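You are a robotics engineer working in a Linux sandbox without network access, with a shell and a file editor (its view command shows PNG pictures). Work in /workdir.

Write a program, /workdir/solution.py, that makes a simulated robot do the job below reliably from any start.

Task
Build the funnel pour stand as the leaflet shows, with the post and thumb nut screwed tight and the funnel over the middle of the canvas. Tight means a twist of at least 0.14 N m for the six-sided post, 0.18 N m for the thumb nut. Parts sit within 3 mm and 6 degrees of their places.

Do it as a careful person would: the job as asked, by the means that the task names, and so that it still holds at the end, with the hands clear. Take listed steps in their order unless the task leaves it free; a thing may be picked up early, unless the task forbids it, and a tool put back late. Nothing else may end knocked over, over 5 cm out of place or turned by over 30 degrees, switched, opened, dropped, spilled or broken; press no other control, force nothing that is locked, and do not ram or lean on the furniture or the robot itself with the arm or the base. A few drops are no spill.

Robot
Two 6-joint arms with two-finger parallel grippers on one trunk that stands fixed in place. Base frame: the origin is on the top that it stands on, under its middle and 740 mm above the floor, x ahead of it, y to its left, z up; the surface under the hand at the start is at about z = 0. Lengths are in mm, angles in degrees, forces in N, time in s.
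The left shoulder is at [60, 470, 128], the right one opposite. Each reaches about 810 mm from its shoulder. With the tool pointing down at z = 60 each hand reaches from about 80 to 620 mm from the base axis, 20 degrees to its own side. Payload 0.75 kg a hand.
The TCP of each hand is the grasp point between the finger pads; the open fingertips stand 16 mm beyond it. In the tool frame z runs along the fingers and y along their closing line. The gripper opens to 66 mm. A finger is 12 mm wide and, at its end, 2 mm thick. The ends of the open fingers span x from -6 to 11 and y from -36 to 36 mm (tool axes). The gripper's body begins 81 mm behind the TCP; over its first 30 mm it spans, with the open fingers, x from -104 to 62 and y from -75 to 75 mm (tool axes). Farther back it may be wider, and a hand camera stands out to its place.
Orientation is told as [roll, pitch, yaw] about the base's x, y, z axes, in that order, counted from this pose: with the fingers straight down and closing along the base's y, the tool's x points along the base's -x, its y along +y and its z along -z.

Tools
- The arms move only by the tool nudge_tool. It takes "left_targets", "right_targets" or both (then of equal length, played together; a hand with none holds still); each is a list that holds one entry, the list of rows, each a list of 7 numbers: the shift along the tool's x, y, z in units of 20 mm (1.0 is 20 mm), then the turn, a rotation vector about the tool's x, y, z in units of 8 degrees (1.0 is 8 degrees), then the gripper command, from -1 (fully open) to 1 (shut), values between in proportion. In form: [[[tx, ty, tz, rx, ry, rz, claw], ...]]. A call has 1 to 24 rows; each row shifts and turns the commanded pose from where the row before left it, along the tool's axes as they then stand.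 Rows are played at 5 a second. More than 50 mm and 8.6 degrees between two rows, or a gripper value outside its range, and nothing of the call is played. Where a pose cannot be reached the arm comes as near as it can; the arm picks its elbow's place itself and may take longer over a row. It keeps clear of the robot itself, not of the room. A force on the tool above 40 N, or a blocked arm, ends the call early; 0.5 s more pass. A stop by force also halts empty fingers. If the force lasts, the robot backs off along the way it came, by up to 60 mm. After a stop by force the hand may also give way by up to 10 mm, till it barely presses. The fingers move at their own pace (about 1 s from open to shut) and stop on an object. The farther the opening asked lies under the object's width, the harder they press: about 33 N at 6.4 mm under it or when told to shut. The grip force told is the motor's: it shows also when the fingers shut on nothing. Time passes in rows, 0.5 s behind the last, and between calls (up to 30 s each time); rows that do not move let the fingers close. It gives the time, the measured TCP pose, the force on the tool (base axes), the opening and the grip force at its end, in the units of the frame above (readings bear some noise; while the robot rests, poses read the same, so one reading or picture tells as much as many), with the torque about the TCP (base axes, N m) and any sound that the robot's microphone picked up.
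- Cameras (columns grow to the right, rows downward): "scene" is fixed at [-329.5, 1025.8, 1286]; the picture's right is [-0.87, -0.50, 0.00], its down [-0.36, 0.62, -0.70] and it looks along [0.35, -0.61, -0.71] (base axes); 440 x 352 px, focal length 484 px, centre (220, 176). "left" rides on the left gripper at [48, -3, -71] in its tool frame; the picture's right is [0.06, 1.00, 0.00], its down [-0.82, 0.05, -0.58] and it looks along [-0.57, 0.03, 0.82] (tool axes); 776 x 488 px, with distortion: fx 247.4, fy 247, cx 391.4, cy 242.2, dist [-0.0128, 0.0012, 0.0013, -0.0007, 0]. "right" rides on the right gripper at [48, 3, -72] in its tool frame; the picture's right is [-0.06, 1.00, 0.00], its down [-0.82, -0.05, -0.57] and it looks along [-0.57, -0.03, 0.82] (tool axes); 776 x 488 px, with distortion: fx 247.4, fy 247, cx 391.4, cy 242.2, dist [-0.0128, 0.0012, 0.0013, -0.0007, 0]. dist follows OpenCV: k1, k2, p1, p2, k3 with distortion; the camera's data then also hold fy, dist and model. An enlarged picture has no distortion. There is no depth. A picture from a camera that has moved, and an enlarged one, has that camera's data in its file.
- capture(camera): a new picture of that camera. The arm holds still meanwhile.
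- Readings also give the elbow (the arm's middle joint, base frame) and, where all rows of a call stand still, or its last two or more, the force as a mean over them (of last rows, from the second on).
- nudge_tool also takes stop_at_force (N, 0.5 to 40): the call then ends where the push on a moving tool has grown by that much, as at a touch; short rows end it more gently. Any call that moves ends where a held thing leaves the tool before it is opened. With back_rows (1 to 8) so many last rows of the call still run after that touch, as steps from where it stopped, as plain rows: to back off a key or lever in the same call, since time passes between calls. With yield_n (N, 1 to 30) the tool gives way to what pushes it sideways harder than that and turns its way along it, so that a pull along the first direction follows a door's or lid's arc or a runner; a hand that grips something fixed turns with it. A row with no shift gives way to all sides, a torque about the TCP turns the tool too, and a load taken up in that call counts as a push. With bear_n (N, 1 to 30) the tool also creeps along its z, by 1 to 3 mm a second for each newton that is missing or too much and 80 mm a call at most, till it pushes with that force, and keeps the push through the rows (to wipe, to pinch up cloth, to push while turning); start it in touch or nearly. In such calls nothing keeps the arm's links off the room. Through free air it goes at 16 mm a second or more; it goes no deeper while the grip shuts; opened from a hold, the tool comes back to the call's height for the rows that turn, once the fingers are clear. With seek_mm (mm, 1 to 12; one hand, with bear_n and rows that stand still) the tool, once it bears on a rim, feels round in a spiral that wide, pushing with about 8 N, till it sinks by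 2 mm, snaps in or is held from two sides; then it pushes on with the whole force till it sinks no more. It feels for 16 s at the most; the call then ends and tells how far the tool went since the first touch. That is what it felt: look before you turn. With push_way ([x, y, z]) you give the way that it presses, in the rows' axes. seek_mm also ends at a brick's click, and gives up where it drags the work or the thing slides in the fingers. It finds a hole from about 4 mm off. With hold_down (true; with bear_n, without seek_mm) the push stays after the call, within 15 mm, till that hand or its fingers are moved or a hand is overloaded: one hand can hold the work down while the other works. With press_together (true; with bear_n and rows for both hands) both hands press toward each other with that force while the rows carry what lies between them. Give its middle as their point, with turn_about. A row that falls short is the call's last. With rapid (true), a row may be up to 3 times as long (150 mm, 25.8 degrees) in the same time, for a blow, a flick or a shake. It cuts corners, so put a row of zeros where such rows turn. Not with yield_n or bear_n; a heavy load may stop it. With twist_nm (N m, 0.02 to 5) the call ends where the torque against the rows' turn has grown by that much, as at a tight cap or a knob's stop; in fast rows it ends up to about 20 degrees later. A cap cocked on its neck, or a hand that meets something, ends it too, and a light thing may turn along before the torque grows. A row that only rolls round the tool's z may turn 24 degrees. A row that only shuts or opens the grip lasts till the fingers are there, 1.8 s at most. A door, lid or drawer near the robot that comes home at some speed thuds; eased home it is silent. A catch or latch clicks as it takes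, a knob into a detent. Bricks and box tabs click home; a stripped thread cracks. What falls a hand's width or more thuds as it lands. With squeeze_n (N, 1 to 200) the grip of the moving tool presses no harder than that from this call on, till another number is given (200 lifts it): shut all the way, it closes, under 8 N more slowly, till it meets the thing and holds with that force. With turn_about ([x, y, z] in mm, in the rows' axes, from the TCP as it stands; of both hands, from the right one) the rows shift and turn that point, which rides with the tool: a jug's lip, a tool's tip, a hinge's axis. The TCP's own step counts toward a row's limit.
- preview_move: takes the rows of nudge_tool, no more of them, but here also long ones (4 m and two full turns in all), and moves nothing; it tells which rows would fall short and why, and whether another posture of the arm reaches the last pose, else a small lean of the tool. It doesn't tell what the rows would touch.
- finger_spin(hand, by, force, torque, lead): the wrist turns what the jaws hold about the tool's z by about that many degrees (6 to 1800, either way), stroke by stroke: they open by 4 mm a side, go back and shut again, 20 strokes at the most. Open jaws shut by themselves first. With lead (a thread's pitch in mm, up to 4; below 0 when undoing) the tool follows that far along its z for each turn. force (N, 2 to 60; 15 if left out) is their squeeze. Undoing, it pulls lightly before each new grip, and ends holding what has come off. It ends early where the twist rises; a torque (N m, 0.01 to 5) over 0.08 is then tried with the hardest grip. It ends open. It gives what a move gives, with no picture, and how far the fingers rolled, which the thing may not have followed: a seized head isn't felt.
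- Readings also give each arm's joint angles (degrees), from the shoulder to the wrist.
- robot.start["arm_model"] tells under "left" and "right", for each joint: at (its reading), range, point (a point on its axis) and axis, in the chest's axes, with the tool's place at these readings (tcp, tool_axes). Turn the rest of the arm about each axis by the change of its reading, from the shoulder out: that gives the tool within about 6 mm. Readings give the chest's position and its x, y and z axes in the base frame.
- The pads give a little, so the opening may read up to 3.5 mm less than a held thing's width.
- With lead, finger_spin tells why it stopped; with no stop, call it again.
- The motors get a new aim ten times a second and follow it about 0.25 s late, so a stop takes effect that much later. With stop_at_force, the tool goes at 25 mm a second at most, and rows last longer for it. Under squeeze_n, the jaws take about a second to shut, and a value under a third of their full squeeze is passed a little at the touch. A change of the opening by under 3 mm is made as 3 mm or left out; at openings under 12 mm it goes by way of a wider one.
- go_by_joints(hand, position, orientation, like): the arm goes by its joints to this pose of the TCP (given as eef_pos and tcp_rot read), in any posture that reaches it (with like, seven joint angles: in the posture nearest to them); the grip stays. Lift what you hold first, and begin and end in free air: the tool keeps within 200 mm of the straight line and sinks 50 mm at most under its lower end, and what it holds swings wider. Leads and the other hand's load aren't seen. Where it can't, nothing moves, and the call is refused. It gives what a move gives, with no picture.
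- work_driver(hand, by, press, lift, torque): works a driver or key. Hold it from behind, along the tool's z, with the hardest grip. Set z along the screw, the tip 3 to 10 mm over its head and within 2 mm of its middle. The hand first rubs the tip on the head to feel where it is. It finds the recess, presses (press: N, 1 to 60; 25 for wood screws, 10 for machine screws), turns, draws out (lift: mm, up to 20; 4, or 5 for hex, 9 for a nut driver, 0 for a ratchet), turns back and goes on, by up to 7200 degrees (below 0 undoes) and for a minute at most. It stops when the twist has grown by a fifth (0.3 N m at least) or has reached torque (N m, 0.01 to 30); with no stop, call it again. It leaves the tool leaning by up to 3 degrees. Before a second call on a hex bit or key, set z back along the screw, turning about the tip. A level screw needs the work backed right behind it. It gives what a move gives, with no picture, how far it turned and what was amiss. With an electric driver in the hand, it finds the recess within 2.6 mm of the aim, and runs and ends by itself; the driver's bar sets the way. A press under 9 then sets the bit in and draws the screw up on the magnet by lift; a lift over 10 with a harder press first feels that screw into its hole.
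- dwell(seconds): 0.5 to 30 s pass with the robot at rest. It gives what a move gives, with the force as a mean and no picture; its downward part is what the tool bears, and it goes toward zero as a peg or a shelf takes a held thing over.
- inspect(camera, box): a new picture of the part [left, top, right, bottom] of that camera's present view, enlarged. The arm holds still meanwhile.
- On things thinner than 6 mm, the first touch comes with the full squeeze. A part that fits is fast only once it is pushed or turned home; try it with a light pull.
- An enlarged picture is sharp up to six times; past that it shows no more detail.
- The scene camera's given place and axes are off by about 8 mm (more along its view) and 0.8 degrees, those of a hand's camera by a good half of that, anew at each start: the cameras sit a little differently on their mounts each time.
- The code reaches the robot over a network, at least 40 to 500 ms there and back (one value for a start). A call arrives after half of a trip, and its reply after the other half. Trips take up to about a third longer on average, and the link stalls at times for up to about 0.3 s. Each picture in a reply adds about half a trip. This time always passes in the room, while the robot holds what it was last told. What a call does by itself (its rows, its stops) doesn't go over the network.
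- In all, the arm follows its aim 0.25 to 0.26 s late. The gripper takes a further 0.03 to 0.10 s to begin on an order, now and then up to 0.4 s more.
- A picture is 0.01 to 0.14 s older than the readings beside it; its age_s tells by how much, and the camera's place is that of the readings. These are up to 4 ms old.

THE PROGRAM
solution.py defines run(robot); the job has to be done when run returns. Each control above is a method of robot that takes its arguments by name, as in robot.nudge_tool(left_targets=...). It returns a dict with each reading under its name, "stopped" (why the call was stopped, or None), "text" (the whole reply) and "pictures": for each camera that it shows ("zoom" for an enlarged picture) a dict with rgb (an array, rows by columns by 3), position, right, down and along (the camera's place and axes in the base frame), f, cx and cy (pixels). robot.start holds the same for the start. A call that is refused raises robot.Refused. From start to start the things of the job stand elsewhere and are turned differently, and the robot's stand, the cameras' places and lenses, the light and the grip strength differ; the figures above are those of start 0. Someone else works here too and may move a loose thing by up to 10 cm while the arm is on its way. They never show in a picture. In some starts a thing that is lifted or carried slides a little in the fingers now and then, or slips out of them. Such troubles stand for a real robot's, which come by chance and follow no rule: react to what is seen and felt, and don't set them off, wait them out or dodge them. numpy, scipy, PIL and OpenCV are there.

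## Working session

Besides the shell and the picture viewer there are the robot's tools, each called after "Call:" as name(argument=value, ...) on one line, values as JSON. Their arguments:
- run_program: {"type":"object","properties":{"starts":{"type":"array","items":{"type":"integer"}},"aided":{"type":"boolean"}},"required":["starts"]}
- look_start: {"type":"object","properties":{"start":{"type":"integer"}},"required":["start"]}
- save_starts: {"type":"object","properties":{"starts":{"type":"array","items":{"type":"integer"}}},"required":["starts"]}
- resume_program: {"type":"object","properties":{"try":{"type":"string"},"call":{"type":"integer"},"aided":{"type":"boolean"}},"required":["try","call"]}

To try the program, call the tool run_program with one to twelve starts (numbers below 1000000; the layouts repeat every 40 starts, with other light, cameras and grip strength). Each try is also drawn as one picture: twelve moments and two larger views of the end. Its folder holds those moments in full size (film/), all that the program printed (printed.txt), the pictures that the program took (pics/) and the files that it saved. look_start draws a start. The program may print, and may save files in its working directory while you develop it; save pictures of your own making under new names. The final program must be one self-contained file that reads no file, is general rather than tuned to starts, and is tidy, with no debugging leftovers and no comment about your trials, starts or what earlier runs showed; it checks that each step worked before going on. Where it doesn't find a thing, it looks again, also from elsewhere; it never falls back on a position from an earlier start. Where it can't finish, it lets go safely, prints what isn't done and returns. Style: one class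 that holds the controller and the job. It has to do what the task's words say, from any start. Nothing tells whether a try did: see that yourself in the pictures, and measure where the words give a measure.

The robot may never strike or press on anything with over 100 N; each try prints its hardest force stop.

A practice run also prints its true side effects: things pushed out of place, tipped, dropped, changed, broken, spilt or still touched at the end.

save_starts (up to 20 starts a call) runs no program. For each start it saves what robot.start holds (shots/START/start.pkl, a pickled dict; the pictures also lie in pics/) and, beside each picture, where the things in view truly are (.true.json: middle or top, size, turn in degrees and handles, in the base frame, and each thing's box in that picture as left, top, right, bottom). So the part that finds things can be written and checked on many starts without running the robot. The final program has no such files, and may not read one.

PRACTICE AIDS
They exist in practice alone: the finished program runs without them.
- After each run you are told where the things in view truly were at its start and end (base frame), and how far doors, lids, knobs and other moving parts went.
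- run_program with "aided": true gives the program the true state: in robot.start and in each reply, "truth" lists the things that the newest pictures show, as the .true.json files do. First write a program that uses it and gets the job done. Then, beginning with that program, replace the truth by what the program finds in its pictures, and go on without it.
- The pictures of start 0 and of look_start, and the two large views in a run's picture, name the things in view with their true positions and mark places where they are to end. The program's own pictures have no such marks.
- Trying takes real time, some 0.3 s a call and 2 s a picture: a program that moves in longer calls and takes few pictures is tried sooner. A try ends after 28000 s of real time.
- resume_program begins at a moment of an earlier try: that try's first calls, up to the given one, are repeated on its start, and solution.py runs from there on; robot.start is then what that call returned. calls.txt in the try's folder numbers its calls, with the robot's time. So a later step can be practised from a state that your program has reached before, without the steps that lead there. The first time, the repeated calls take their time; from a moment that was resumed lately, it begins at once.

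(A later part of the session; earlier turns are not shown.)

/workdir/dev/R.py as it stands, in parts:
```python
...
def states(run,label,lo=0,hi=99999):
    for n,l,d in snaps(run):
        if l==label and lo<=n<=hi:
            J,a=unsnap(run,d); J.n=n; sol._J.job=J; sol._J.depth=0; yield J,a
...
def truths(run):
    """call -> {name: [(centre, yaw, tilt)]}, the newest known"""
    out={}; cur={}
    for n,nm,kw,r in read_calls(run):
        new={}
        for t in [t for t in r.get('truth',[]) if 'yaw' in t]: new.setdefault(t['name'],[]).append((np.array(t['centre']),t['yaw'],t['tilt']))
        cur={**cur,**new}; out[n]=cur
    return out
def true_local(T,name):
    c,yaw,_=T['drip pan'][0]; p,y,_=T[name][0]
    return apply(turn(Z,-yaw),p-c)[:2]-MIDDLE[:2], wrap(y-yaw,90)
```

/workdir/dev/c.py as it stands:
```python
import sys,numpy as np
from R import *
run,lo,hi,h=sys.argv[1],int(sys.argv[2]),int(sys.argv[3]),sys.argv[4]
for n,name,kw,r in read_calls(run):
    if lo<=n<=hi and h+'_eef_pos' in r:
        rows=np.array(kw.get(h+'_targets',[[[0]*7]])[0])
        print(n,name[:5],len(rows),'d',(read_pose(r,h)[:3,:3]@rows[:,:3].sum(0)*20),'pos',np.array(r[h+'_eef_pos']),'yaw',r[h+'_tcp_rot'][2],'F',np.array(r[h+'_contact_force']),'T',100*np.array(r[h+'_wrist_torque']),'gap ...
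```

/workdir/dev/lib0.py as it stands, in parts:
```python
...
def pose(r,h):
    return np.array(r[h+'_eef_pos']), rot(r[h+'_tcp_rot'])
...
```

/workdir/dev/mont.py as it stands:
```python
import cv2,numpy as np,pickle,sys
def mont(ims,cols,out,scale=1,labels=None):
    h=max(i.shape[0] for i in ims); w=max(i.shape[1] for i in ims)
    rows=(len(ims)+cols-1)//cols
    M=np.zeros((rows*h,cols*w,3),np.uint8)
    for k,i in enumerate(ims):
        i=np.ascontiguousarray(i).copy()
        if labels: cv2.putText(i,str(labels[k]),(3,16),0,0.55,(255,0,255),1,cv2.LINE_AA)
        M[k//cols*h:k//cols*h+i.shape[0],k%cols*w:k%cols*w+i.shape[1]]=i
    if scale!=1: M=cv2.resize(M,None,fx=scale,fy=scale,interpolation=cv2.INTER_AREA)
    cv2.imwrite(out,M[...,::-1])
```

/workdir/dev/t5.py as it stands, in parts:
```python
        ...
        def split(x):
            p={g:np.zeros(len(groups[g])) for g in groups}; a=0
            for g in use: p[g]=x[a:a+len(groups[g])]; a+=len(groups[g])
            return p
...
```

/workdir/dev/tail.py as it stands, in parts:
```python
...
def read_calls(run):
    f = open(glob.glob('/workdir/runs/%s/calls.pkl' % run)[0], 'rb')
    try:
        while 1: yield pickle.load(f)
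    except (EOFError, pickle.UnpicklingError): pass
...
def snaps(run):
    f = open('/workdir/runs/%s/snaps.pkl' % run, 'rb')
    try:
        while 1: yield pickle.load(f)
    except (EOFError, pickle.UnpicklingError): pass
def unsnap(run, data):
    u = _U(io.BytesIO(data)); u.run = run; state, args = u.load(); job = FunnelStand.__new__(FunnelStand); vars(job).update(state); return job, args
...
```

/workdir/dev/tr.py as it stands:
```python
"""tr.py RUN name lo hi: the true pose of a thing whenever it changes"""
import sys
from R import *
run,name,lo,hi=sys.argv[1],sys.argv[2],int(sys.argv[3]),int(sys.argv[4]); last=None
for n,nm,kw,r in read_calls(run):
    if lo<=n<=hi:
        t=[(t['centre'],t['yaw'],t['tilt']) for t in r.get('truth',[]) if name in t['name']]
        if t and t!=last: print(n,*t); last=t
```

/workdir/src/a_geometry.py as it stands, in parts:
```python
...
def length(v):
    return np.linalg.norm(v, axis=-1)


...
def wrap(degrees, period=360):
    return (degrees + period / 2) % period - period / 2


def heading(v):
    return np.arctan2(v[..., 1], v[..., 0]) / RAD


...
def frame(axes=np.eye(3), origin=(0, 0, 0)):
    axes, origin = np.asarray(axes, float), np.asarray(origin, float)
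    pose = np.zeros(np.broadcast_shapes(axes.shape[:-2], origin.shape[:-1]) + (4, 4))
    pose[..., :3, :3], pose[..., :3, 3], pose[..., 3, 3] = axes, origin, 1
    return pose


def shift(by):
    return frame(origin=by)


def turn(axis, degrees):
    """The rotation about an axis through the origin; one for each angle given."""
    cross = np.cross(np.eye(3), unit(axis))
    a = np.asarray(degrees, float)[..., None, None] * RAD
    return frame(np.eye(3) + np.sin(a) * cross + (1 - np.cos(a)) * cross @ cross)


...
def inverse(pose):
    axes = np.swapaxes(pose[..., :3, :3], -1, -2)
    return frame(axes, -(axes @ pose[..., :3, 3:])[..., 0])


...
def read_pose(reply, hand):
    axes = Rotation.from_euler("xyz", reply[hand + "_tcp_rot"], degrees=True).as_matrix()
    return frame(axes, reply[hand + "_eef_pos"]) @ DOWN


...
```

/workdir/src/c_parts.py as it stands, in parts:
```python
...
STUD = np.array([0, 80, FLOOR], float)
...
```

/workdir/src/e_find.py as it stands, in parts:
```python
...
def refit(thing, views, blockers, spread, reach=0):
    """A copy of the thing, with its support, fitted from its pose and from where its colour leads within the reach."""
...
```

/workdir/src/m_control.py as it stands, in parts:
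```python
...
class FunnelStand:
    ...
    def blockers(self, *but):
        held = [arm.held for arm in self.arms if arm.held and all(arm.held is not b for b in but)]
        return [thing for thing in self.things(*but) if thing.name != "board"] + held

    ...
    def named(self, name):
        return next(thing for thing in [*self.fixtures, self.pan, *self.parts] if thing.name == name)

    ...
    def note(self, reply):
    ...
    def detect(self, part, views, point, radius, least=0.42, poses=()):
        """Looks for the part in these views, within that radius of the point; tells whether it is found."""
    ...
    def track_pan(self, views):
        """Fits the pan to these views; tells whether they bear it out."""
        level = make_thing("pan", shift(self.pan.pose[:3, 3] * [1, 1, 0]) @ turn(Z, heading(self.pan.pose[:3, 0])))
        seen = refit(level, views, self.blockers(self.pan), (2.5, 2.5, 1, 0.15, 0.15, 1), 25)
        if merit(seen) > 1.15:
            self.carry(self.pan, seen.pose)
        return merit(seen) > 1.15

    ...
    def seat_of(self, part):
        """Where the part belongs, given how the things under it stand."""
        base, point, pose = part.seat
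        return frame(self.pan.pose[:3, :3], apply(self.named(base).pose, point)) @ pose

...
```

```bash
cd /workdir/dev; cat > t4.py <<'E'
from R import *
run,h,name=sys.argv[1:4]; rng=[tuple(map(int,a.split('-'))) for a in sys.argv[4:]]
for n,nm,kw,r in read_calls(run):
    if any(a<=n<=b for a,b in rng) and h+'_targets' in kw:
        rows=np.array(kw[h+'_targets'][0]); tz=read_pose(r,h)[:3,2]@r[h+'_wrist_torque']
        t=[(t['yaw'],t['centre'][2]) for t in r.get('truth',[]) if name in t['name'] or 'ring' in t['name'][:4] or 'pan' in t['name']]
        print(n,'cmd %+.1f'%(8*rows[:,5].sum()),'q5 %.1f'%r[h+'_joint angles'][6],'T %.2f'%tz,'gap',r[h+'_finger_gap'],'grip',r[h+'_grasp_force'],t,(r['stopped'] or '')[:50])
E
python3 t4.py 032_start39 right nut 707-713 752-758 866-872; python3 t4.py 032_start39 right post 468-474;  python3 t4.py 032_start0 right post 406-412; python3 - <<'E'
from R import *
for n,nm,kw,r in read_calls('032_start39'):
    if n==709: print(r['text'][:900])
E
```

```text
707 cmd +0.7 q5 -115.4 T -0.04 gap 40.8 grip 0.1 [(-97.0, 11.0), (-88.0, 135.0), (22.0, 154.0)] 
708 cmd +0.0 q5 -115.5 T 0.01 gap 27.0 grip 33.0 [(-97.0, 11.0), (-88.0, 135.0), (22.0, 154.0)] 
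709 cmd +225.0 q5 51.5 T 0.25 gap 26.8 grip 32.5 [(-97.0, 11.0), (-89.0, 136.0), (-147.0, 154.0)] stopped in row 19 (right hand): the torque grew by
710 cmd -0.0 q5 51.3 T 0.13 gap 26.8 grip 33.0 [(-97.0, 11.0), (-89.0, 136.0), (-147.0, 154.0)] 
711 cmd +40.0 q5 53.8 T 0.19 gap 26.8 grip 32.8 [(-97.0, 11.0), (-89.0, 136.0), (-149.0, 154.0)] stopped in row 3 (right hand): the torque grew by 
712 cmd -0.0 q5 53.4 T 0.15 gap 26.8 grip 33.2 [(-97.0, 11.0), (-89.0, 136.0), (-149.0, 154.0)] 
713 cmd +0.0 q5 52.6 T 0.03 gap 40.8 grip 0.0 [(-97.0, 11.0), (-89.0, 136.0), (-149.0, 154.0)] 
752 cmd -0.3 q5 -145.7 T 0.02 gap 40.8 grip 0.2 [(-97.0, 11.0), (-96.0, 136.0), (-153.0, 154.0)] 
753 cmd +0.0 q5 -145.7 T 0.03 gap 29.0 grip 33.0 [(-97.0, 11.0), (-96.0, 136.0), (-153.0, 154.0)] 
754 cmd +225.0 q5 -118.9 T 0.30 gap 27.0 grip 33.5 [(-97.0, 11.0), (-96.0, 136.0), (-153.0, 154.0)] stopped in row 5 (right hand): the torque grew by 
755 cmd -0.0 q5 -119.3 T 0.18 gap 26.8 grip 32.7 [(-97.0, 11.0), (-96.0, 136.0), (-153.0, 154.0)] 
756 cmd +40.0 q5 -114.9 T 0.24 gap 26.4 grip 33.0 [(-97.0, 11.0), (-96.0, 136.0), (-153.0, 154.0)] stopped in row 3 (right hand): the torque grew by 
757 cmd -0.0 q5 -115.1 T 0.24 gap 26.2 grip 32.9 [(-97.0, 11.0), (-96.0, 136.0), (-153.0, 154.0)] 
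758 cmd +0.0 q5 -116.1 T 0.04 gap 40.2 grip 0.1 [(-97.0, 11.0), (-96.0, 136.0), (-153.0, 154.0)] 
866 cmd -0.7 q5 -119.3 T 0.04 gap 40.8 grip 0.1 [(-97.0, 11.0), (-96.0, 136.0), (-155.0, 154.0)] 
867 cmd +0.0 q5 -119.4 T 0.04 gap 26.8 grip 32.6 [(-97.0, 11.0), (-96.0, 136.0), (-155.0, 154.0)] 
868 cmd +225.0 q5 -115.1 T 0.21 gap 26.8 grip 32.8 [(-97.0, 11.0), (-97.0, 136.0), (-156.0, 154.0)] stopped in row 3 (right hand): the torque grew by 
869 cmd -0.0 q5 -115.2 T 0.19 gap 26.8 grip 33.3 [(-97.0, 11.0), (-97.0, 136.0), (-156.0, 154.0)] 
870 cmd +40.0 q5 -111.6 T 0.29 gap 26.0 grip 32.9 [(-97.0, 11.0), (-97.0, 136.0), (-156.0, 154.0)] stopped in row 3 (right hand): the torque grew by 
871 cmd -0.0 q5 -111.8 T 0.26 gap 26.0 grip 32.8 [(-97.0, 11.0), (-97.0, 136.0), (-156.0, 154.0)] 
872 cmd +0.0 q5 -113.2 T 0.01 gap 41.0 grip 0.0 [(-97.0, 11.0), (-97.0, 136.0), (-156.0, 153.0)] 
468 cmd +0.4 q5 -97.9 T 0.04 gap 33.2 grip 0.0 [(-96.0, 11.0), (-90.0, 16.0), (70.0, 84.0)] 
469 cmd +0.0 q5 -97.9 T 0.04 gap 20.4 grip 33.0 [(-96.0, 11.0), (-90.0, 16.0), (69.0, 84.0)] 
470 cmd +240.0 q5 -63.9 T -0.11 gap 20.6 grip 32.9 [(-96.0, 11.0), (-90.0, 16.0), (38.0, 84.0)] stopped in row 5 (right hand): the torque grew by 
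471 cmd -0.0 q5 -64.0 T -0.11 gap 20.4 grip 33.6 [(-96.0, 11.0), (-90.0, 16.0), (38.0, 84.0)] 
472 cmd +40.0 q5 -62.8 T -0.07 gap 20.6 grip 32.8 [(-96.0, 11.0), (-90.0, 16.0), (38.0, 84.0)] stopped in row 3 (right hand): the torque grew by 
473 cmd -0.0 q5 -63.1 T -0.05 gap 20.4 grip 32.2 [(-96.0, 11.0), (-90.0, 16.0), (38.0, 84.0)] 
474 cmd +0.0 q5 -62.9 T -0.05 gap 32.4 grip 0.0 [(-96.0, 11.0), (-90.0, 16.0), (38.0, 84.0)] 
406 cmd -0.2 q5 -97.1 T -0.03 gap 33.3 grip 0.0 [(-179.0, 11.0), (174.0, 16.0), (111.0, 84.0)] 
407 cmd +0.0 q5 -97.1 T 0.01 gap 23.1 grip 32.9 [(-179.0, 11.0), (174.0, 16.0), (111.0, 84.0)] 
408 cmd +240.0 q5 24.3 T 0.03 gap 20.5 grip 32.6 [(-179.0, 11.0), (174.0, 16.0), (18.0, 84.0)] stopped in row 14 (right hand): the torque grew by
409 cmd -0.0 q5 23.8 T -0.05 gap 20.5 grip 33.0 [(-179.0, 11.0), (174.0, 16.0), (18.0, 84.0)] 
410 cmd +40.0 q5 31.6 T 0.09 gap 21.4 grip 32.3 [(-179.0, 11.0), (174.0, 16.0), (18.0, 84.0)] stopped in row 3 (right hand): the torque grew by 
411 cmd -0.0 q5 30.9 T -0.03 gap 21.1 grip 33.2 [(-179.0, 11.0), (174.0, 16.0), (18.0, 84.0)] 
412 cmd +0.0 q5 31.4 T 0.02 gap 33.3 grip 0.0 [(-179.0, 11.0), (174.0, 16.0), (18.0, 84.0)] 
t: 1364.6
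left_eef_pos: [193.8, 363.8, 261.3]
left_tcp_rot: [3.7, 1.2, 4.2]
left_contact_force: [-0.7, 0.2, 0.5]
left_wrist_torque: [0.01, -0.01, 0.01]
left_finger_gap: 56.0
left_grasp_force: 0.1
left_joint angles: [40.5, -33.0, 0.0, 113.7, -1.8, 102.8, 44.3]
left_elbow: [-26.0, 544.1, 412.1]
right_eef_pos: [267.4, -26.1, 166.2]
right_tcp_rot: [1.9, 2.7, 12.1]
right_contact_force: [-0.9, -0.4, -0.6]
right_wrist_torque: [-0.1, -0.07, -0.25]
right_finger_gap: 26.8
right_grasp_force: 32.5
right_joint angles: [63.6, 27.3, 0.0, 63.1, 3.3, 89.8, 51.5]
right_elbow: [145.1, -299.1, 367.0]
right joints allow a turn about the tool's z of: [120.0, -220.0]
chest position: [-0.0, 0.1, 128.0]
chest axes: [[1.0, 0.0, 0.0], [0.0, 1.0, 0.0], [0.0, 0.0, 1.0]]
stops so far: 4, the hardest at 40 N
stopped in row 19 (right hand): the torque grew by the amount asked; the commanded pose is now the measured one
```

```bash
cd /workdir/dev; ./lg 032_start0 700 790; python3 c.py 032_start0 729 757 right | cut -c1-120 | awk 'NR%2==0'; python3 tr.py 032_start0 "pouring" 729 775 | awk 'NR%2==1';  python3 tr.py 032_start0 "ring arm" 700 780
```

```text
#701  find ring arm [208.  -78.9 126.8] t0 h90 0.80/0.78 
#701  ring_offset -0.59 
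#701  STEP 13
#701  install funnel
#709    find funnel [ 392.7 -157.9   12.4] t72 h79 0.79/0.90 
#709    plan_move left 3.0 pick [411.3 -96.8  34.7] lean 54>-94 place [205.8  24.4 152.6] lean 22>46  
#724    insert left funnel
#731      measure_grip in tool [-24.   -1.1  62.6] axis [ 39.5   1.1 -91.8] h-31 0.59 
#731      track_base [207.6 -78.8 127.4] t0 h90 0.79 
#738      feel_down False foot [ 0.3 -0.8 29.3] 
#738      lower False miss [-0.1 -0.1 29.3] F[  2.8 -16.7   3.6] gap 54.5 
#743      measure_grip in tool [-24.   -1.2  62.6] axis [ 39.5   1.2 -91.9] h-32 0.59 
#743      track_base [207.6 -78.4 127.2] t0 h90 0.82 
#753      feel_down False foot [ 1.4 -0.2 23.9] 
#753      lower False miss [ 1.4  0.2 23.9] F[  3.  -16.4   3.1] gap 54.5 
#758      measure_grip in tool [-24.   -1.   62.6] axis [ 39.4   1.  -91.9] h-32 0.59 
#758      track_base [207.7 -78.7 127.1] t0 h90 0.82 
#773      feel_down True foot [-0.   0.5 19.2] 
#775      lower True miss [-0.9  0.1  1.6] F[-1.7 -8.9 14.9] gap 54.5 
#786    find funnel [208.3  25.8  86.6] t1 h76 0.64/0.79 (3s)
#786    on_seat True [-0.7  0.2  1.1] 
#786  STEP 14
#786  install divider
732 nudge 1 d [0. 0. 0.] pos [ 197.3 -343.6  263.3] yaw 0.0 F [0.8 0.2 0.2] T [-1. -6. -1.] gap 66.0 
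734 nudge 1 d [0. 0. 0.] pos [ 197.3 -343.6  263.3] yaw 0.0 F [ 1.4  1.1 -0.4] T [ 2. -1. -2.] gap 66.0 
736 nudge 1 d [0. 0. 0.] pos [ 197.3 -343.6  263.3] yaw 0.0 F [1.2 1.6 0.3] T [ 3. -2. -2.] gap 66.0 
738 nudge 1 d [0. 0. 0.] pos [ 197.3 -343.7  263.4] yaw 0.0 F [1.4 0.3 0.8] T [-1. -2. -1.] gap 66.0 
740 nudge 1 d [0. 0. 0.] pos [ 197.3 -343.7  263.4] yaw 0.0 F [-0.3  0.9  0.1] T [-3.  2. -2.] gap 66.0 
744 nudge 1 d [0. 0. 0.] pos [ 197.3 -343.7  263.4] yaw 0.0 F [ 0.4  0.2 -0.6] T [ 0. -2. -3.] gap 66.0 
746 nudge 1 d [0. 0. 0.] pos [ 197.3 -343.7  263.5] yaw 0.0 F [0.3 0.  0.5] T [-2.  2. -3.] gap 66.0 
748 nudge 1 d [0. 0. 0.] pos [ 197.2 -343.7  263.5] yaw 0.0 F [-0.1  1.2 -0.7] T [ 0.  1. -4.] gap 66.0 
750 nudge 1 d [0. 0. 0.] pos [ 197.2 -343.7  263.5] yaw 0.0 F [-0.1  0.4  0.8] T [-5.  1. -2.] gap 66.0 
752 nudge 1 d [0. 0. 0.] pos [ 197.2 -343.7  263.5] yaw 0.0 F [ 0.  -0.1  0.3] T [-1. -2. -5.] gap 66.0 
754 nudge 1 d [0. 0. 0.] pos [ 197.2 -343.7  263.5] yaw 0.0 F [ 0.9 -0.1  0.2] T [-4.  3. -3.] gap 66.0 
756 dwell 1 d [0. 0. 0.] pos [ 197.2 -343.7  263.5] yaw 0.0 F [ 0.1 -0.1  0.6] T [ 0. -2. -1.] gap 66.0 
729 ([214.0, 25.0, 167.0], -69.0, 1)
733 ([213.0, 27.0, 160.0], -69.0, 0)
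735 ([213.0, 26.0, 150.0], -69.0, 0)
738 ([214.0, 26.0, 148.0], -69.0, 1)
740 ([212.0, 27.0, 160.0], -69.0, 0)
744 ([213.0, 26.0, 157.0], -68.0, 0)
746 ([213.0, 27.0, 151.0], -68.0, 0)
748 ([213.0, 27.0, 148.0], -68.0, 0)
750 ([212.0, 26.0, 144.0], -68.0, 0)
752 ([213.0, 27.0, 143.0], -68.0, 1)
754 ([214.0, 29.0, 153.0], -68.0, 0)
759 ([214.0, 26.0, 162.0], -68.0, 0)
761 ([215.0, 27.0, 157.0], -68.0, 0)
763 ([215.0, 26.0, 153.0], -68.0, 0)
765 ([215.0, 27.0, 148.0], -68.0, 0)
767 ([215.0, 26.0, 147.0], -69.0, 0)
770 ([214.0, 26.0, 144.0], -69.0, 1)
772 ([215.0, 26.0, 142.0], -68.0, 1)
774 ([214.0, 27.0, 127.0], -68.0, 0)
700 ([213.0, -17.0, 136.0], -180.0, 0)
```

```bash
cd /workdir/dev; python3 c.py 032_start0 732 773 left | cut -c1-105 | grep -v "d \[0. 0. 0.\]"
```

```text
732 nudge 2 d [ -1.3   0.7 -11.1] pos [208.3  15.9 187. ] yaw -133.1 F [ 0.7 -5.3  6.1] T [27. 19.  7.] g
733 nudge 2 d [-1.9  1.4 15.7] pos [205.9  16.8 190.9] yaw -133.1 F [ 0.7 -2.5 -4.5] T [-4. 13. -4.] gap 
734 nudge 4 d [ 2.   0.1 -9. ] pos [206.9  15.3 182.2] yaw -133.2 F [  3.5 -23.2   4.7] T [33. -8. 10.] g
735 nudge 2 d [-0.2  0.4 -1.5] pos [206.6  16.2 180.9] yaw -133.1 F [  4.1 -23.1   4. ] T [32. -6.  9.] g
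736 nudge 2 d [-0.1  0.1 -1.5] pos [206.6  16.4 179.6] yaw -133.1 F [  2.7 -23.2   4. ] T [32. -8. 10.] g
737 nudge 2 d [-0.1  0.  -1.5] pos [206.6  16.5 179.7] yaw -133.1 F [  2.6 -16.    1.8] T [26. -3. 10.] g
738 nudge 2 d [-0.1  0.  -1.4] pos [206.7  16.  179.7] yaw -133.0 F [  2.8 -16.7   3.6] T [33. -6.  7.] g
739 nudge 3 d [ 0.6 -1.3  0.7] pos [206.6  16.9 187. ] yaw -133.0 F [-3.1 17.7 -6.1] T [-29.  10. -14.] g
740 nudge 2 d [ 0.2 -0.9  3.9] pos [205.7  16.2 191.2] yaw -133.3 F [-3.3 17.9 -5.6] T [-29. -17. -10.] g
744 nudge 4 d [0.2 2.5 2.6] pos [206.2  15.9 187.9] yaw -133.0 F [  2.7 -18.2   4.4] T [29.  2. 10.] gap 
745 nudge 2 d [-0.   0.3 -1.4] pos [206.3  16.2 185. ] yaw -133.1 F [  2.2 -19.1   3.6] T [36. -1. 11.] g
746 nudge 2 d [-0.1  0.1 -1.5] pos [206.6  16.4 182.5] yaw -133.1 F [  3.6 -21.8   4.4] T [28. -3.  9.] g
747 nudge 2 d [-0.2 -0.1 -1.6] pos [206.7  16.  182.3] yaw -133.0 F [  2.9 -19.3   4.4] T [34. -3. 12.] g
748 nudge 2 d [-0.3  0.2 -1.5] pos [206.6  16.8 179.3] yaw -133.0 F [  3.2 -21.3   4. ] T [33. -6. 12.] g
749 nudge 2 d [-0.2 -0.3 -1.6] pos [207.   16.8 176.2] yaw -133.0 F [  3.1 -23.1   3.2] T [30. -5. 12.] g
750 nudge 2 d [-0.4 -0.3 -1.7] pos [205.6  16.2 174.7] yaw -133.1 F [  2.9 -19.4   2.5] T [ 3. -9. -2.] g
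751 nudge 2 d [ 1.   0.3 -1.1] pos [206.   17.4 174.1] yaw -133.0 F [  2.2 -13.4   0.4] T [15. 15.  6.] g
752 nudge 2 d [ 0.3 -0.4 -1.4] pos [206.2  16.8 174.2] yaw -133.0 F [  2.2 -17.9   1.9] T [31. 12.  7.] g
753 nudge 2 d [ 0.2  0.  -1.4] pos [207.6  16.7 174.3] yaw -132.9 F [  3.  -16.4   3.1] T [26. 22. 13.] g
754 nudge 4 d [ 0.  -1.5  4.6] pos [207.7  18.4 183.7] yaw -132.9 F [-3.3 16.8 -5.8] T [-33.   6.  -8.] g
755 nudge 2 d [-2.  -1.8  9.7] pos [206.5  15.6 194. ] yaw -132.8 F [-2.5 18.8 -6.3] T [-32.   8. -10.] g
759 nudge 2 d [2.6 3.3 5.5] pos [207.8  15.9 193. ] yaw -132.9 F [  3.3 -19.1   4.9] T [32. -7. 16.] gap 
760 nudge 2 d [-0.3  0.2 -3.4] pos [208.1  16.  186.7] yaw -133.4 F [  3.7 -23.4   4.2] T [29. 14. 10.] g
761 nudge 2 d [-0.5 -0.   5.3] pos [208.3  17.1 188.3] yaw -133.1 F [ 0.  -1.3 -5.8] T [-30.   7. -14.] g
762 nudge 3 d [-0.8 -0.7 -7.6] pos [208.4  16.  184.9] yaw -133.0 F [  3.7 -23.1   4.1] T [29. -7. 12.] g
763 nudge 2 d [-0.2  0.2 -1.5] pos [208.   15.9 183.9] yaw -133.0 F [  4.  -22.7   4.3] T [32. -3. 13.] g
764 nudge 2 d [-0.   0.3 -1.4] pos [208.2  16.9 182.1] yaw -133.0 F [  3.2 -19.1   2.1] T [29. -6.  8.] g
765 nudge 2 d [-0.1 -0.2 -1.6] pos [208.1  16.8 179.4] yaw -133.1 F [  3.7 -23.7   5.4] T [25. -6. 11.] g
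766 nudge 2 d [-0.  -0.1 -1.5] pos [208.   16.7 178.7] yaw -133.1 F [  3.9 -22.7   3.6] T [32.  1. 11.] g
767 nudge 2 d [-0.  -0.1 -1.5] pos [208.   16.  178.1] yaw -133.3 F [  3.1 -20.8   4.4] T [30. -9. 13.] g
768 nudge 2 d [-0.   0.3 -1.3] pos [207.7  16.8 175.4] yaw -133.6 F [  2.4 -22.5   3.4] T [32. -5. 13.] g
769 nudge 2 d [ 0.3 -0.1 -1.5] pos [207.7  16.5 175.2] yaw -133.7 F [  2.6 -20.7   4.8] T [35. -7. 12.] g
770 nudge 2 d [ 0.2  0.1 -1.4] pos [207.8  16.3 175. ] yaw -133.3 F [  3.1 -12.2   1.6] T [8. 6. 0.] gap 
771 nudge 2 d [ 0.1  0.2 -1.4] pos [207.8  16.7 173.3] yaw -133.1 F [  2.7 -17.9   4.3] T [28.  5.  8.] g
772 nudge 2 d [ 0.1  0.1 -1.4] pos [207.9  16.5 172.8] yaw -133.1 F [  3.4 -17.7   3.3] T [30.  7. 10.] g
773 nudge 2 d [-0.   0.2 -1.4] pos [208.   17.2 169.6] yaw -133.2 F [  2.2 -20.2   3.5] T [31.  5. 12.] g
```

```bash
cd /workdir/dev; cat > t5.py <<'E'
from R import *
sol.log=lambda *a:None
for s in (24,36,0,18,1,39):
    run='032_start%d'%s; T=truths(run)
    for J,(a,k) in states(run,'tighten'):
        if a[0].name!='post': continue
        out=[]
        for n,nm,kw,r in read_calls(run):
            if J.n<n<J.n+45 and nm=='nudge_tool':
                arm=J.left if 'left_targets' in kw else J.right
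                rows=np.array(kw[arm.hand+'_targets'][0])
                if rows[0,5]<0 and abs(rows[:,:5]).max()==0:
                    J.note(r); out.append('%.1f F%.0f'%(T[n]['six-sided post'][0][0][2]+75.5-arm.tool[2,3],r[arm.hand+'_contact_force'][2]))
        print(s,J.n,arm.hand,out,'mount err',arm.errors[12:18], 'grip z',)
E
python3 t5.py; sed -n 125,214p ../src/a_geometry.py
```

```text
24 515 left ['77.5 F7', '77.9 F5', '77.9 F3', '78.0 F2', '77.9 F12', '78.1 F18', '78.2 F29'] mount err [-0.3  6.7 -8.2 -0.8 -0.2 -0. ] grip z
24 588 left ['72.9 F-2', '75.2 F-4', '73.9 F2', '75.3 F0', '74.6 F-1'] mount err [-0.3  6.7 -8.2 -0.8 -0.2 -0. ] grip z
36 421 right ['76.6 F2', '77.3 F1', '76.4 F1', '77.0 F0', '76.2 F0'] mount err [-0.1 -5.8  0.6 -0.5 -0.1 -0. ] grip z
0 357 right ['78.5 F-3', '74.7 F-2', '78.9 F4', '76.4 F-0', '77.4 F-1', '77.2 F-0'] mount err [-1.  -2.5  3.2 -0.2 -0.5 -0.2] grip z
18 403 left ['71.5 F-4', '74.6 F-1', '70.4 F-4', '72.6 F-2'] mount err [ 1.8  1.1 -1.  -0.1  0.5  0.1] grip z
1 577 right ['74.9 F-5', '73.5 F-0', '73.1 F-5', '69.8 F-6'] mount err [ 2.7 -4.3 -2.4 -0.3  0.2 -0.2] grip z
39 428 right ['77.8 F-2', '74.1 F0', '73.2 F-4', '72.8 F-4', '78.0 F-0'] mount err [ 1.7 -1.6  3.2 -0.3  0.2  0.1] grip z

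def camera_pose(picture):
    axes = np.array([picture["right"], picture["down"], picture["along"]]).T
    return frame(Rotation.from_matrix(axes).as_matrix(), picture["position"])


def camera_lens(picture):
    return Record(size=np.array(picture["rgb"].shape[1::-1]), centre=np.array([picture["cx"], picture["cy"]]),
                  focus=np.array([picture["f"], picture.get("fy", picture["f"])]), dist=picture.get("dist", np.zeros(5)))


def make_arm(start, hand):
    """An arm's measures, its errors (none known yet) and its state."""
    model, picture = start["arm_model"][hand], start["pictures"][hand]
    _, shoulder, elbow, _, wrist, _ = np.array(model["point"])[JOINTS]
    tcp, upper = np.array(model["tcp"]), elbow - shoulder
    sense = np.array([1, 1, 1, 1, 1, 1] if model["axis"][0][2] > 0 else [-1, 1, 1, -1, 1, -1])
    arm = Record(
        hand=hand, side=np.sign(shoulder[1]), shoulder=shoulder + start["chest position"],
        links=length(np.array([upper, wrist - elbow, tcp - wrist])),
        crank=np.arctan2(length(upper[:2]), upper[2]) / RAD - model["at"][1],
        limits=np.sort(np.array(model["range"])[JOINTS] * sense[:, None]),
        told_mount=inverse(read_pose(start, hand)) @ camera_pose(picture), lens=camera_lens(picture),
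        tint=np.zeros(3), play=np.zeros(6), claw=-1.0, parked=False, held=None, grip=np.eye(4), width=0)
    set_errors(arm, np.zeros(18))
    return arm


def set_errors(arm, errors):
    """Six joint offsets, the twist of the arm's foot and the twist of its camera on the mount."""
    arm.errors, arm.offsets = errors, errors[:6]
    arm.base = shift(arm.shoulder) @ motion(errors[6:12]) @ shift(-arm.shoulder)
    arm.mount = arm.told_mount @ motion(errors[12:])


def link_poses(arm, q):
    """The frames of the six joints and of the tool, for the angles q."""
    q = np.moveaxis(np.asarray(q, float), -1, 0)
    waist = shift(arm.shoulder) @ turn(Z, q[0])
    upper = waist @ turn(Y, q[1] + arm.crank)
    fore = upper @ shift(arm.links[0] * Z) @ turn(Y, q[2] - arm.crank)
    roll = fore @ shift(arm.links[1] * Z) @ turn(Z, q[3])
    wrist = roll @ turn(Y, q[4])
    flange = wrist @ turn(Z, q[5])
    return waist, upper, fore, roll, wrist, flange, flange @ shift(arm.links[2] * Z)


def told_tool(arm, q):
    return link_poses(arm, q)[-1]


def told_joints(arm, pose):
    """The joint angles at which the tool reads the given pose or poses."""
    upper, fore, hand = arm.links
    wrist = pose[..., :3, 3] - hand * pose[..., :3, 2] - arm.shoulder
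    span = length(wrist)
    bend = np.arccos(np.clip((span ** 2 - upper ** 2 - fore ** 2) / (2 * upper * fore), -1, 1))
    lean = (np.arctan2(length(wrist[..., :2]), wrist[..., 2])
            - np.arctan2(fore * np.sin(bend), upper + fore * np.cos(bend)))
    rest = turn(Y, -(lean + bend) / RAD) @ turn(Z, -heading(wrist)) @ pose
    return np.stack([heading(wrist), lean / RAD - arm.crank, bend / RAD + arm.crank, heading(rest[..., :3, 2]),
                     angle(rest[..., :3, 2], Z), heading(rest[..., 2, :3] * [-1, 1, 1])], -1)


def true_tool(arm, q):
    return arm.base @ told_tool(arm, q + arm.offsets)


def joints_for(arm, pose):
    """The joint readings at which the tool truly stands at the given pose or poses."""
    return told_joints(arm, inverse(arm.base) @ pose) - arm.offsets


def joint_slack(arm, q):
    """How far each joint's aim leads it for the arm's weight, and at most for its friction."""
    load = length(link_poses(arm, q)[3][..., :2, 3] - arm.shoulder[:2])[..., None] / 480
    return (load * [0, -1.1, 0, 0, 0, 0] + [0, 0, -0.45, 0, 0, 0],
            load * [0, 0.75, 0, 0, 0, 0] + [0.12, 0, 0.26, 0.1, 0.18, 0.15])


def leeway(arm, q):
    """Degrees left before a joint's limit, the stretched elbow or the straight wrist."""
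    bend = np.minimum(q[..., 2], q[..., 2] + arm.offsets[2]) - arm.crank
    ends = np.minimum(q - arm.limits[:, 0], arm.limits[:, 1] - q).min(-1)
    return np.minimum(ends, np.minimum(bend - 15, q[..., 4] - 10))


def tool_pose(point, yaw=0, lean=0, toward=0):
    """The tool turned by yaw from its home, then leant so that its tips point toward a heading."""
    return shift(point) @ turn(turn(Z, toward)[:3, 1], -lean) @ turn(Z, yaw) @ DOWN
```

```bash
cd /workdir/dev; cat > t2.py <<'E'
from R import *
sol.log=lambda *a:None
E=[]
for s in (36,0,18,1,24,39):
    run='032_start%d'%s; T=truths(run)
    for J,(a,k) in states(run,'detect',200,1070):
        if a[0].name=='canvas' and a[3]==25:
            c=a[0]; J.detect(*a,**k); m=(inverse(J.seat_of(c))@c.pose)
            if length(m[:2,3])>20: continue
            res=[m[:2,3]]
            for vs in (a[1][:2],a[1][2:]):
                J.track_pan(vs); rel=inverse(J.seat_of(c))@c.pose
                c.pose=J.seat_of(c)@shift(rel[:3,3]*[1,1,0])@turn(Z,heading(rel[:3,0]))
                seen=refit(c,vs,J.blockers(c),(1.5,1.5,0.3,0.05,0.05,1))
                res.append((inverse(J.seat_of(c))@seen.pose)[:3,3])
            t=true_local(T[J.n],'small canvas')[0]
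            print(s,J.n,*res,'true',t,'%.2f'%seen.score[0]); 
            if J.n<800: E.append([r[:2]-t for r in res])
print(np.sqrt((np.array(E)**2).sum(-1).mean(0))*10)
E
python3 t2.py
```

```text
36 325 [ 2.5 -3.4] [ 3.1 -3.2  0.6] [ 3.4 -1.9  0.5] true [ 2.7 -2.8] 0.75
36 350 [2.7 0. ] [ 2.5 -0.2  0.7] [ 2.7 -0.4  0.1] true [2.2 0.4] 0.81
36 368 [ 0.4 -0.7] [ 0.2 -0.2  0.8] [0.5 0.3 0.5] true [ 0.  -0.3] 0.77
36 878 [ 0.7 -0.5] [ 0.2 -0.8  0.5] [ 0.5 -0.1  0.3] true [ 0.  -0.3] 0.79
0 289 [-1.3 -0.8] [-0.9 -0.8  0.6] [-1.4 -0.6  1.2] true [-0.5 -1. ] 0.74
0 308 [-0.  -0.7] [ 0.6 -0.9  0.6] [-0.2 -0.6  1.2] true [ 0.5 -1. ] 0.72
0 861 [ 0.1 -1.1] [ 0.1 -1.2  1.2] [ 0.2 -1.3  1.6] true [ 0.5 -1. ] 0.76
18 317 [2.3 0.5] [2.6 0.2 0.6] [3.7 0.2 0.6] true [2.8 0.1] 0.82
18 339 [1.9 0.6] [2.1 0.3 0.6] [2.2 0.5 0.8] true [2.8 0.1] 0.81
18 359 [0.8 0.4] [0.8 0.1 0.6] [0.6 0.5 0.9] true [ 1.6 -0.6] 0.80
18 865 [ 0.9 -0.8] [-0.5  0.3 -0.1] [ 0.7 -0.4  0.7] true [ 1.6 -0.6] 0.82
1 358 [-1.8  4.4] [-2.   4.4  0.7] [-1.1  4.4  0.7] true [-2.6  4.8] 0.79
1 379 [-2.3  2.4] [-2.4  2.3  0.5] [-1.5  2.4  0.8] true [-3.5  2.7] 0.79
1 399 [-2.3  1.9] [-2.6  1.9  0.6] [-1.8  1.9  0.8] true [-3.4  1.7] 0.79
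1 418 [-0.3  2. ] [-0.6  1.9  0.5] [0.3 2.1 0.8] true [-1.4  1.8] 0.79
1 441 [-0.6  1.5] [-0.7  1.6  0.5] [-0.   1.6  0.7] true [-1.4  1.8] 0.80
1 464 [-0.7  1.6] [-0.8  1.5  0.5] [0.1 1.6 0.8] true [-1.4  1.8] 0.80
1 485 [-0.5  1.6] [-0.7  1.5  0.6] [0.  1.6 0.8] true [-1.4  1.8] 0.80
1 505 [-0.5  1.5] [-0.7  1.5  0.5] [-0.1  1.7  0.9] true [-1.4  1.8] 0.78
1 525 [-1.   0.8] [-1.1  0.7  0.5] [-0.2  0.8  0.8] true [-1.3  0.8] 0.80
1 1041 [-0.9  1. ] [-1.1  1.1  0.7] [-1.1  1.5  1. ] true [-1.3  0.8] 0.83
24 438 [-2.1  0.4] [-3.2  0.3  0.8] [-3.6  0.5  0.5] true [-2.4  0. ] 0.79
24 456 [-0.5  0.7] [-0.9  1.   0.5] [-1.3  1.2  0.4] true [-0.4  1. ] 0.75
39 361 [-2.8  1.1] [-2.2  2.3  0.7] [-1.6  2.2  0.5] true [-2.7  2.6] 0.76
39 380 [-0.7  1.2] [-0.2  2.4  0.7] [0.9 2.2 0.4] true [-0.7  2.8] 0.75
39 999 [-0.3  2.7] [ 0.1  2.2 -0.1] [0.1 2.9 0.9] true [-0.3  2.8] 0.78
39 1030 [-1.5  2.9] [ 0.1  2.2 -0.1] [0.1 3.2 0.8] true [-0.3  2.8] 0.83
39 1061 [-0.6  3.4] [-0.2  2.4  0.6] [-0.4  2.4 -0. ] true [-0.3  2.8] 0.68
[ 9.4  6.7 12.9]
```

```bash
cd /workdir/dev; cat > t6.py <<'E'
from R import *
sol.log=lambda *a:None
for s in (36,0,18,1,24,39):
    run='032_start%d'%s; T=truths(run); lo=[n for n,l,d in snaps(run) if l=='step' and unsnap(run,d)[1][0]==12][0]
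    for J,(a,k) in states(run,'detect',lo,1070):
        if a[0].name in('ring arm','funnel') and a[3]==25 and a[0].built:
            c=J.named('ring arm'); J.detect(*a,**k)
            res=[]
            for vs in (a[1][:2],a[1][2:]):
                J.track_pan(vs)
                c.pose=frame((J.pan.pose@turn(Z,heading((inverse(J.pan.pose)@c.pose)[:3,0])))[:3,:3],J.seat_of(c)[:3,3])
                seen=refit(c,vs,J.blockers(c),(1.5,1.5,0.7,0.1,0.1,1.5)); rel=inverse(J.pan.pose)@seen.pose
                res.append('%.2f (%.2f) %s'%(wrap(heading(rel[:3,0])+90),seen.score[0],rel[:3,3]-STUD))
            f=T[J.n]['pouring funnel'][0][0]; p=T[J.n]['six-sided post'][0][0]
            print(s,J.n,a[0].name[:4],*res,'| true',wrap(T[J.n]['ring arm'][0][1]-T[J.n]['drip pan'][0][1]),*(true_local(T[J.n],'pouring funnel')[:1] if f[2]>100 else []))
E
python3 t6.py
```

```text
36 704 ring 8.90 (0.83) [  0.4   0.1 119.5] 8.97 (0.83) [  0.3   2.6 118.8] | true 9.0
36 750 ring 0.55 (0.83) [  0.3   0.6 119.4] 0.56 (0.83) [  0.4   2.9 118.9] | true 0.0
36 862 funn 1.34 (0.81) [ -0.5   0.9 118. ] 1.24 (0.75) [  0.8   0.9 119. ] | true 1.0 [1.2 0.5]
0 661 ring 4.42 (0.84) [  0.3   0.5 119.7] 5.12 (0.74) [  0.4   1.2 119. ] | true 4.0
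0 701 ring -0.39 (0.84) [  0.4   0.6 119.8] -0.44 (0.78) [ -0.3   0.4 118.9] | true -1.0
0 845 funn -0.12 (0.72) [ -1.    0.5 118.5] -0.58 (0.66) [  0.3   0.  118.6] | true -1.0 [-1.4  1. ]
18 698 ring 6.36 (0.80) [  0.4  -0.1 119.6] 6.39 (0.80) [  1.9  -0.2 119.5] | true 7.0
18 739 ring 0.33 (0.80) [  0.2   0.  120. ] 0.39 (0.75) [  0.4  -0.3 119.9] | true 1.0
18 849 funn 0.28 (0.87) [ -0.1   0.1 118.4] 0.42 (0.73) [  0.9  -0.5 119.7] | true 1.0 [ 0.6 -0.3]
1 873 ring 7.09 (0.79) [ -0.1   0.1 119.6] 7.01 (0.75) [  0.7  -0.3 118.7] | true 8.0
1 921 ring 0.15 (0.78) [ -0.3  -0.2 119.3] 0.10 (0.78) [  0.4   1.1 119.3] | true 0.0
1 1025 funn 0.18 (0.70) [ -0.4   0.1 119.5] 0.32 (0.71) [ -0.7   0.  117.8] | true 0.0 [-0.3  0.9]
24 935 ring 7.61 (0.80) [ -0.2   0.3 119.1] 7.56 (0.76) [  0.6   1.8 118.6] | true 8.0
24 967 ring 0.23 (0.83) [ -0.2   0.4 119.5] 0.06 (0.75) [ -0.5   0.5 119.2] | true 0.0
39 731 ring 8.53 (0.85) [ -0.3   0.5 119.6] 8.32 (0.73) [  0.6  -1.3 120.1] | true 8.0
39 768 ring 1.32 (0.79) [ -0.2   0.5 119.4] 1.24 (0.78) [  0.9   1.1 119.3] | true 1.0
39 806 ring 1.81 (0.82) [ -0.    0.8 119.3] 1.63 (0.78) [  1.1   0.3 118.7] | true 2.0
39 843 ring 0.34 (0.82) [ -0.1   0.6 119.2] 0.28 (0.79) [  0.7   1.4 119.3] | true 0.0
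39 882 ring 0.03 (0.81) [ -0.    0.7 119.4] -0.12 (0.78) [  1.    0.5 118.7] | true 0.0
39 983 funn -0.17 (0.77) [ -0.    0.2 118.4] -0.52 (0.71) [  0.4  -0.8 119.4] | true 0.0 [-1.9 -0.4]
39 1014 funn -0.37 (0.70) [  0.    0.4 118.2] -0.38 (0.61) [  0.5  -1.2 119.6] | true 0.0 [-1.9 -0.4]
39 1045 funn -0.06 (0.70) [ -0.7   0.3 119.1] -0.14 (0.71) [ -0.4  -0.5 116.9] | true 0.0 [-1.9 -0.4]
```

```bash
cd /workdir/dev; python3 tr.py 032_start39 "drip pan" 60 116; python3 tr.py 032_start39 "board" 60 116; python3 tr.py 032_start39 "pouring" 60 116; ls ../runs/032_start39/pics | head -5; ls ../runs/032_start39/pics | wc -l; python3 - <<'E'
from R import *
for n,nm,kw,r in read_calls('032_start39'):
    if n in (73,85): print(list(r['pictures']), r['text'][-300:])
E
```

```text
60 ([305.0, 10.0, 11.0], -90.0, 0)
69 ([303.0, 12.0, 11.0], -89.0, 0)
70 ([301.0, 13.0, 11.0], -88.0, 0)
71 ([291.0, 13.0, 11.0], -87.0, 0)
72 ([277.0, 8.0, 11.0], -89.0, 0)
73 ([271.0, 6.0, 11.0], -90.0, 0)
74 ([270.0, 8.0, 11.0], -89.0, 0)
75 ([268.0, 10.0, 11.0], -88.0, 0)
84 ([266.0, 13.0, 11.0], -86.0, 0)
85 ([261.0, 18.0, 13.0], -83.0, 1)
87 ([260.0, 20.0, 12.0], -83.0, 1)
88 ([256.0, 24.0, 11.0], -80.0, 0)
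104 ([255.0, 24.0, 11.0], -80.0, 0)
105 ([252.0, 19.0, 11.0], -83.0, 0)
106 ([244.0, 11.0, 11.0], -86.0, 0)
107 ([231.0, 5.0, 11.0], -89.0, 0)
108 ([211.0, -3.0, 11.0], -93.0, 0)
109 ([194.0, -10.0, 11.0], -96.0, 0)
110 ([188.0, -12.0, 11.0], -96.0, 0)
60 ([315.0, 275.0, 21.0], -90.0, 0) ([315.0, -255.0, 31.0], -90.0, 0)
73 ([315.0, -255.0, 31.0], -90.0, 0) ([315.0, 275.0, 21.0], -90.0, 0)
75 ([315.0, 275.0, 21.0], -90.0, 0) ([315.0, -255.0, 31.0], -90.0, 0)
92 ([315.0, -255.0, 31.0], -90.0, 0) ([315.0, 275.0, 21.0], -90.0, 0)
97 ([315.0, 275.0, 21.0], -90.0, 0) ([315.0, -255.0, 31.0], -90.0, 0)
107 ([315.0, -255.0, 31.0], -90.0, 0) ([315.0, 275.0, 21.0], -90.0, 0)
113 ([315.0, 275.0, 21.0], -90.0, 0) ([315.0, -255.0, 31.0], -90.0, 0)
60 ([439.0, -111.0, 20.0], 169.0, 66)
000_left.json
000_left.png
000_right.json
000_right.png
000_scene.json
554
[] right_elbow: [-26.0, -542.1, 413.0]
left joints allow a turn about the tool's z of: [310.0, -30.0]
chest position: [-0.0, 0.1, 128.0]
chest axes: [[1.0, 0.0, 0.0], [0.0, 1.0, 0.0], [0.0, 0.0, 1.0]]
stopped in row 1 (left hand): the held thing left the tool; the commanded pose is now the measured one
[] est position: [-0.0, 0.1, 128.0]
chest axes: [[1.0, 0.0, -0.0001], [0.0, 1.0, 0.0], [0.0001, 0.0, 1.0]]
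stops so far: 3, the hardest at 40 N
stopped in row 6 (left hand): the force on the tool passed its limit at 40 N (the readings are from after the stop); the commanded pose is now the measured one
```

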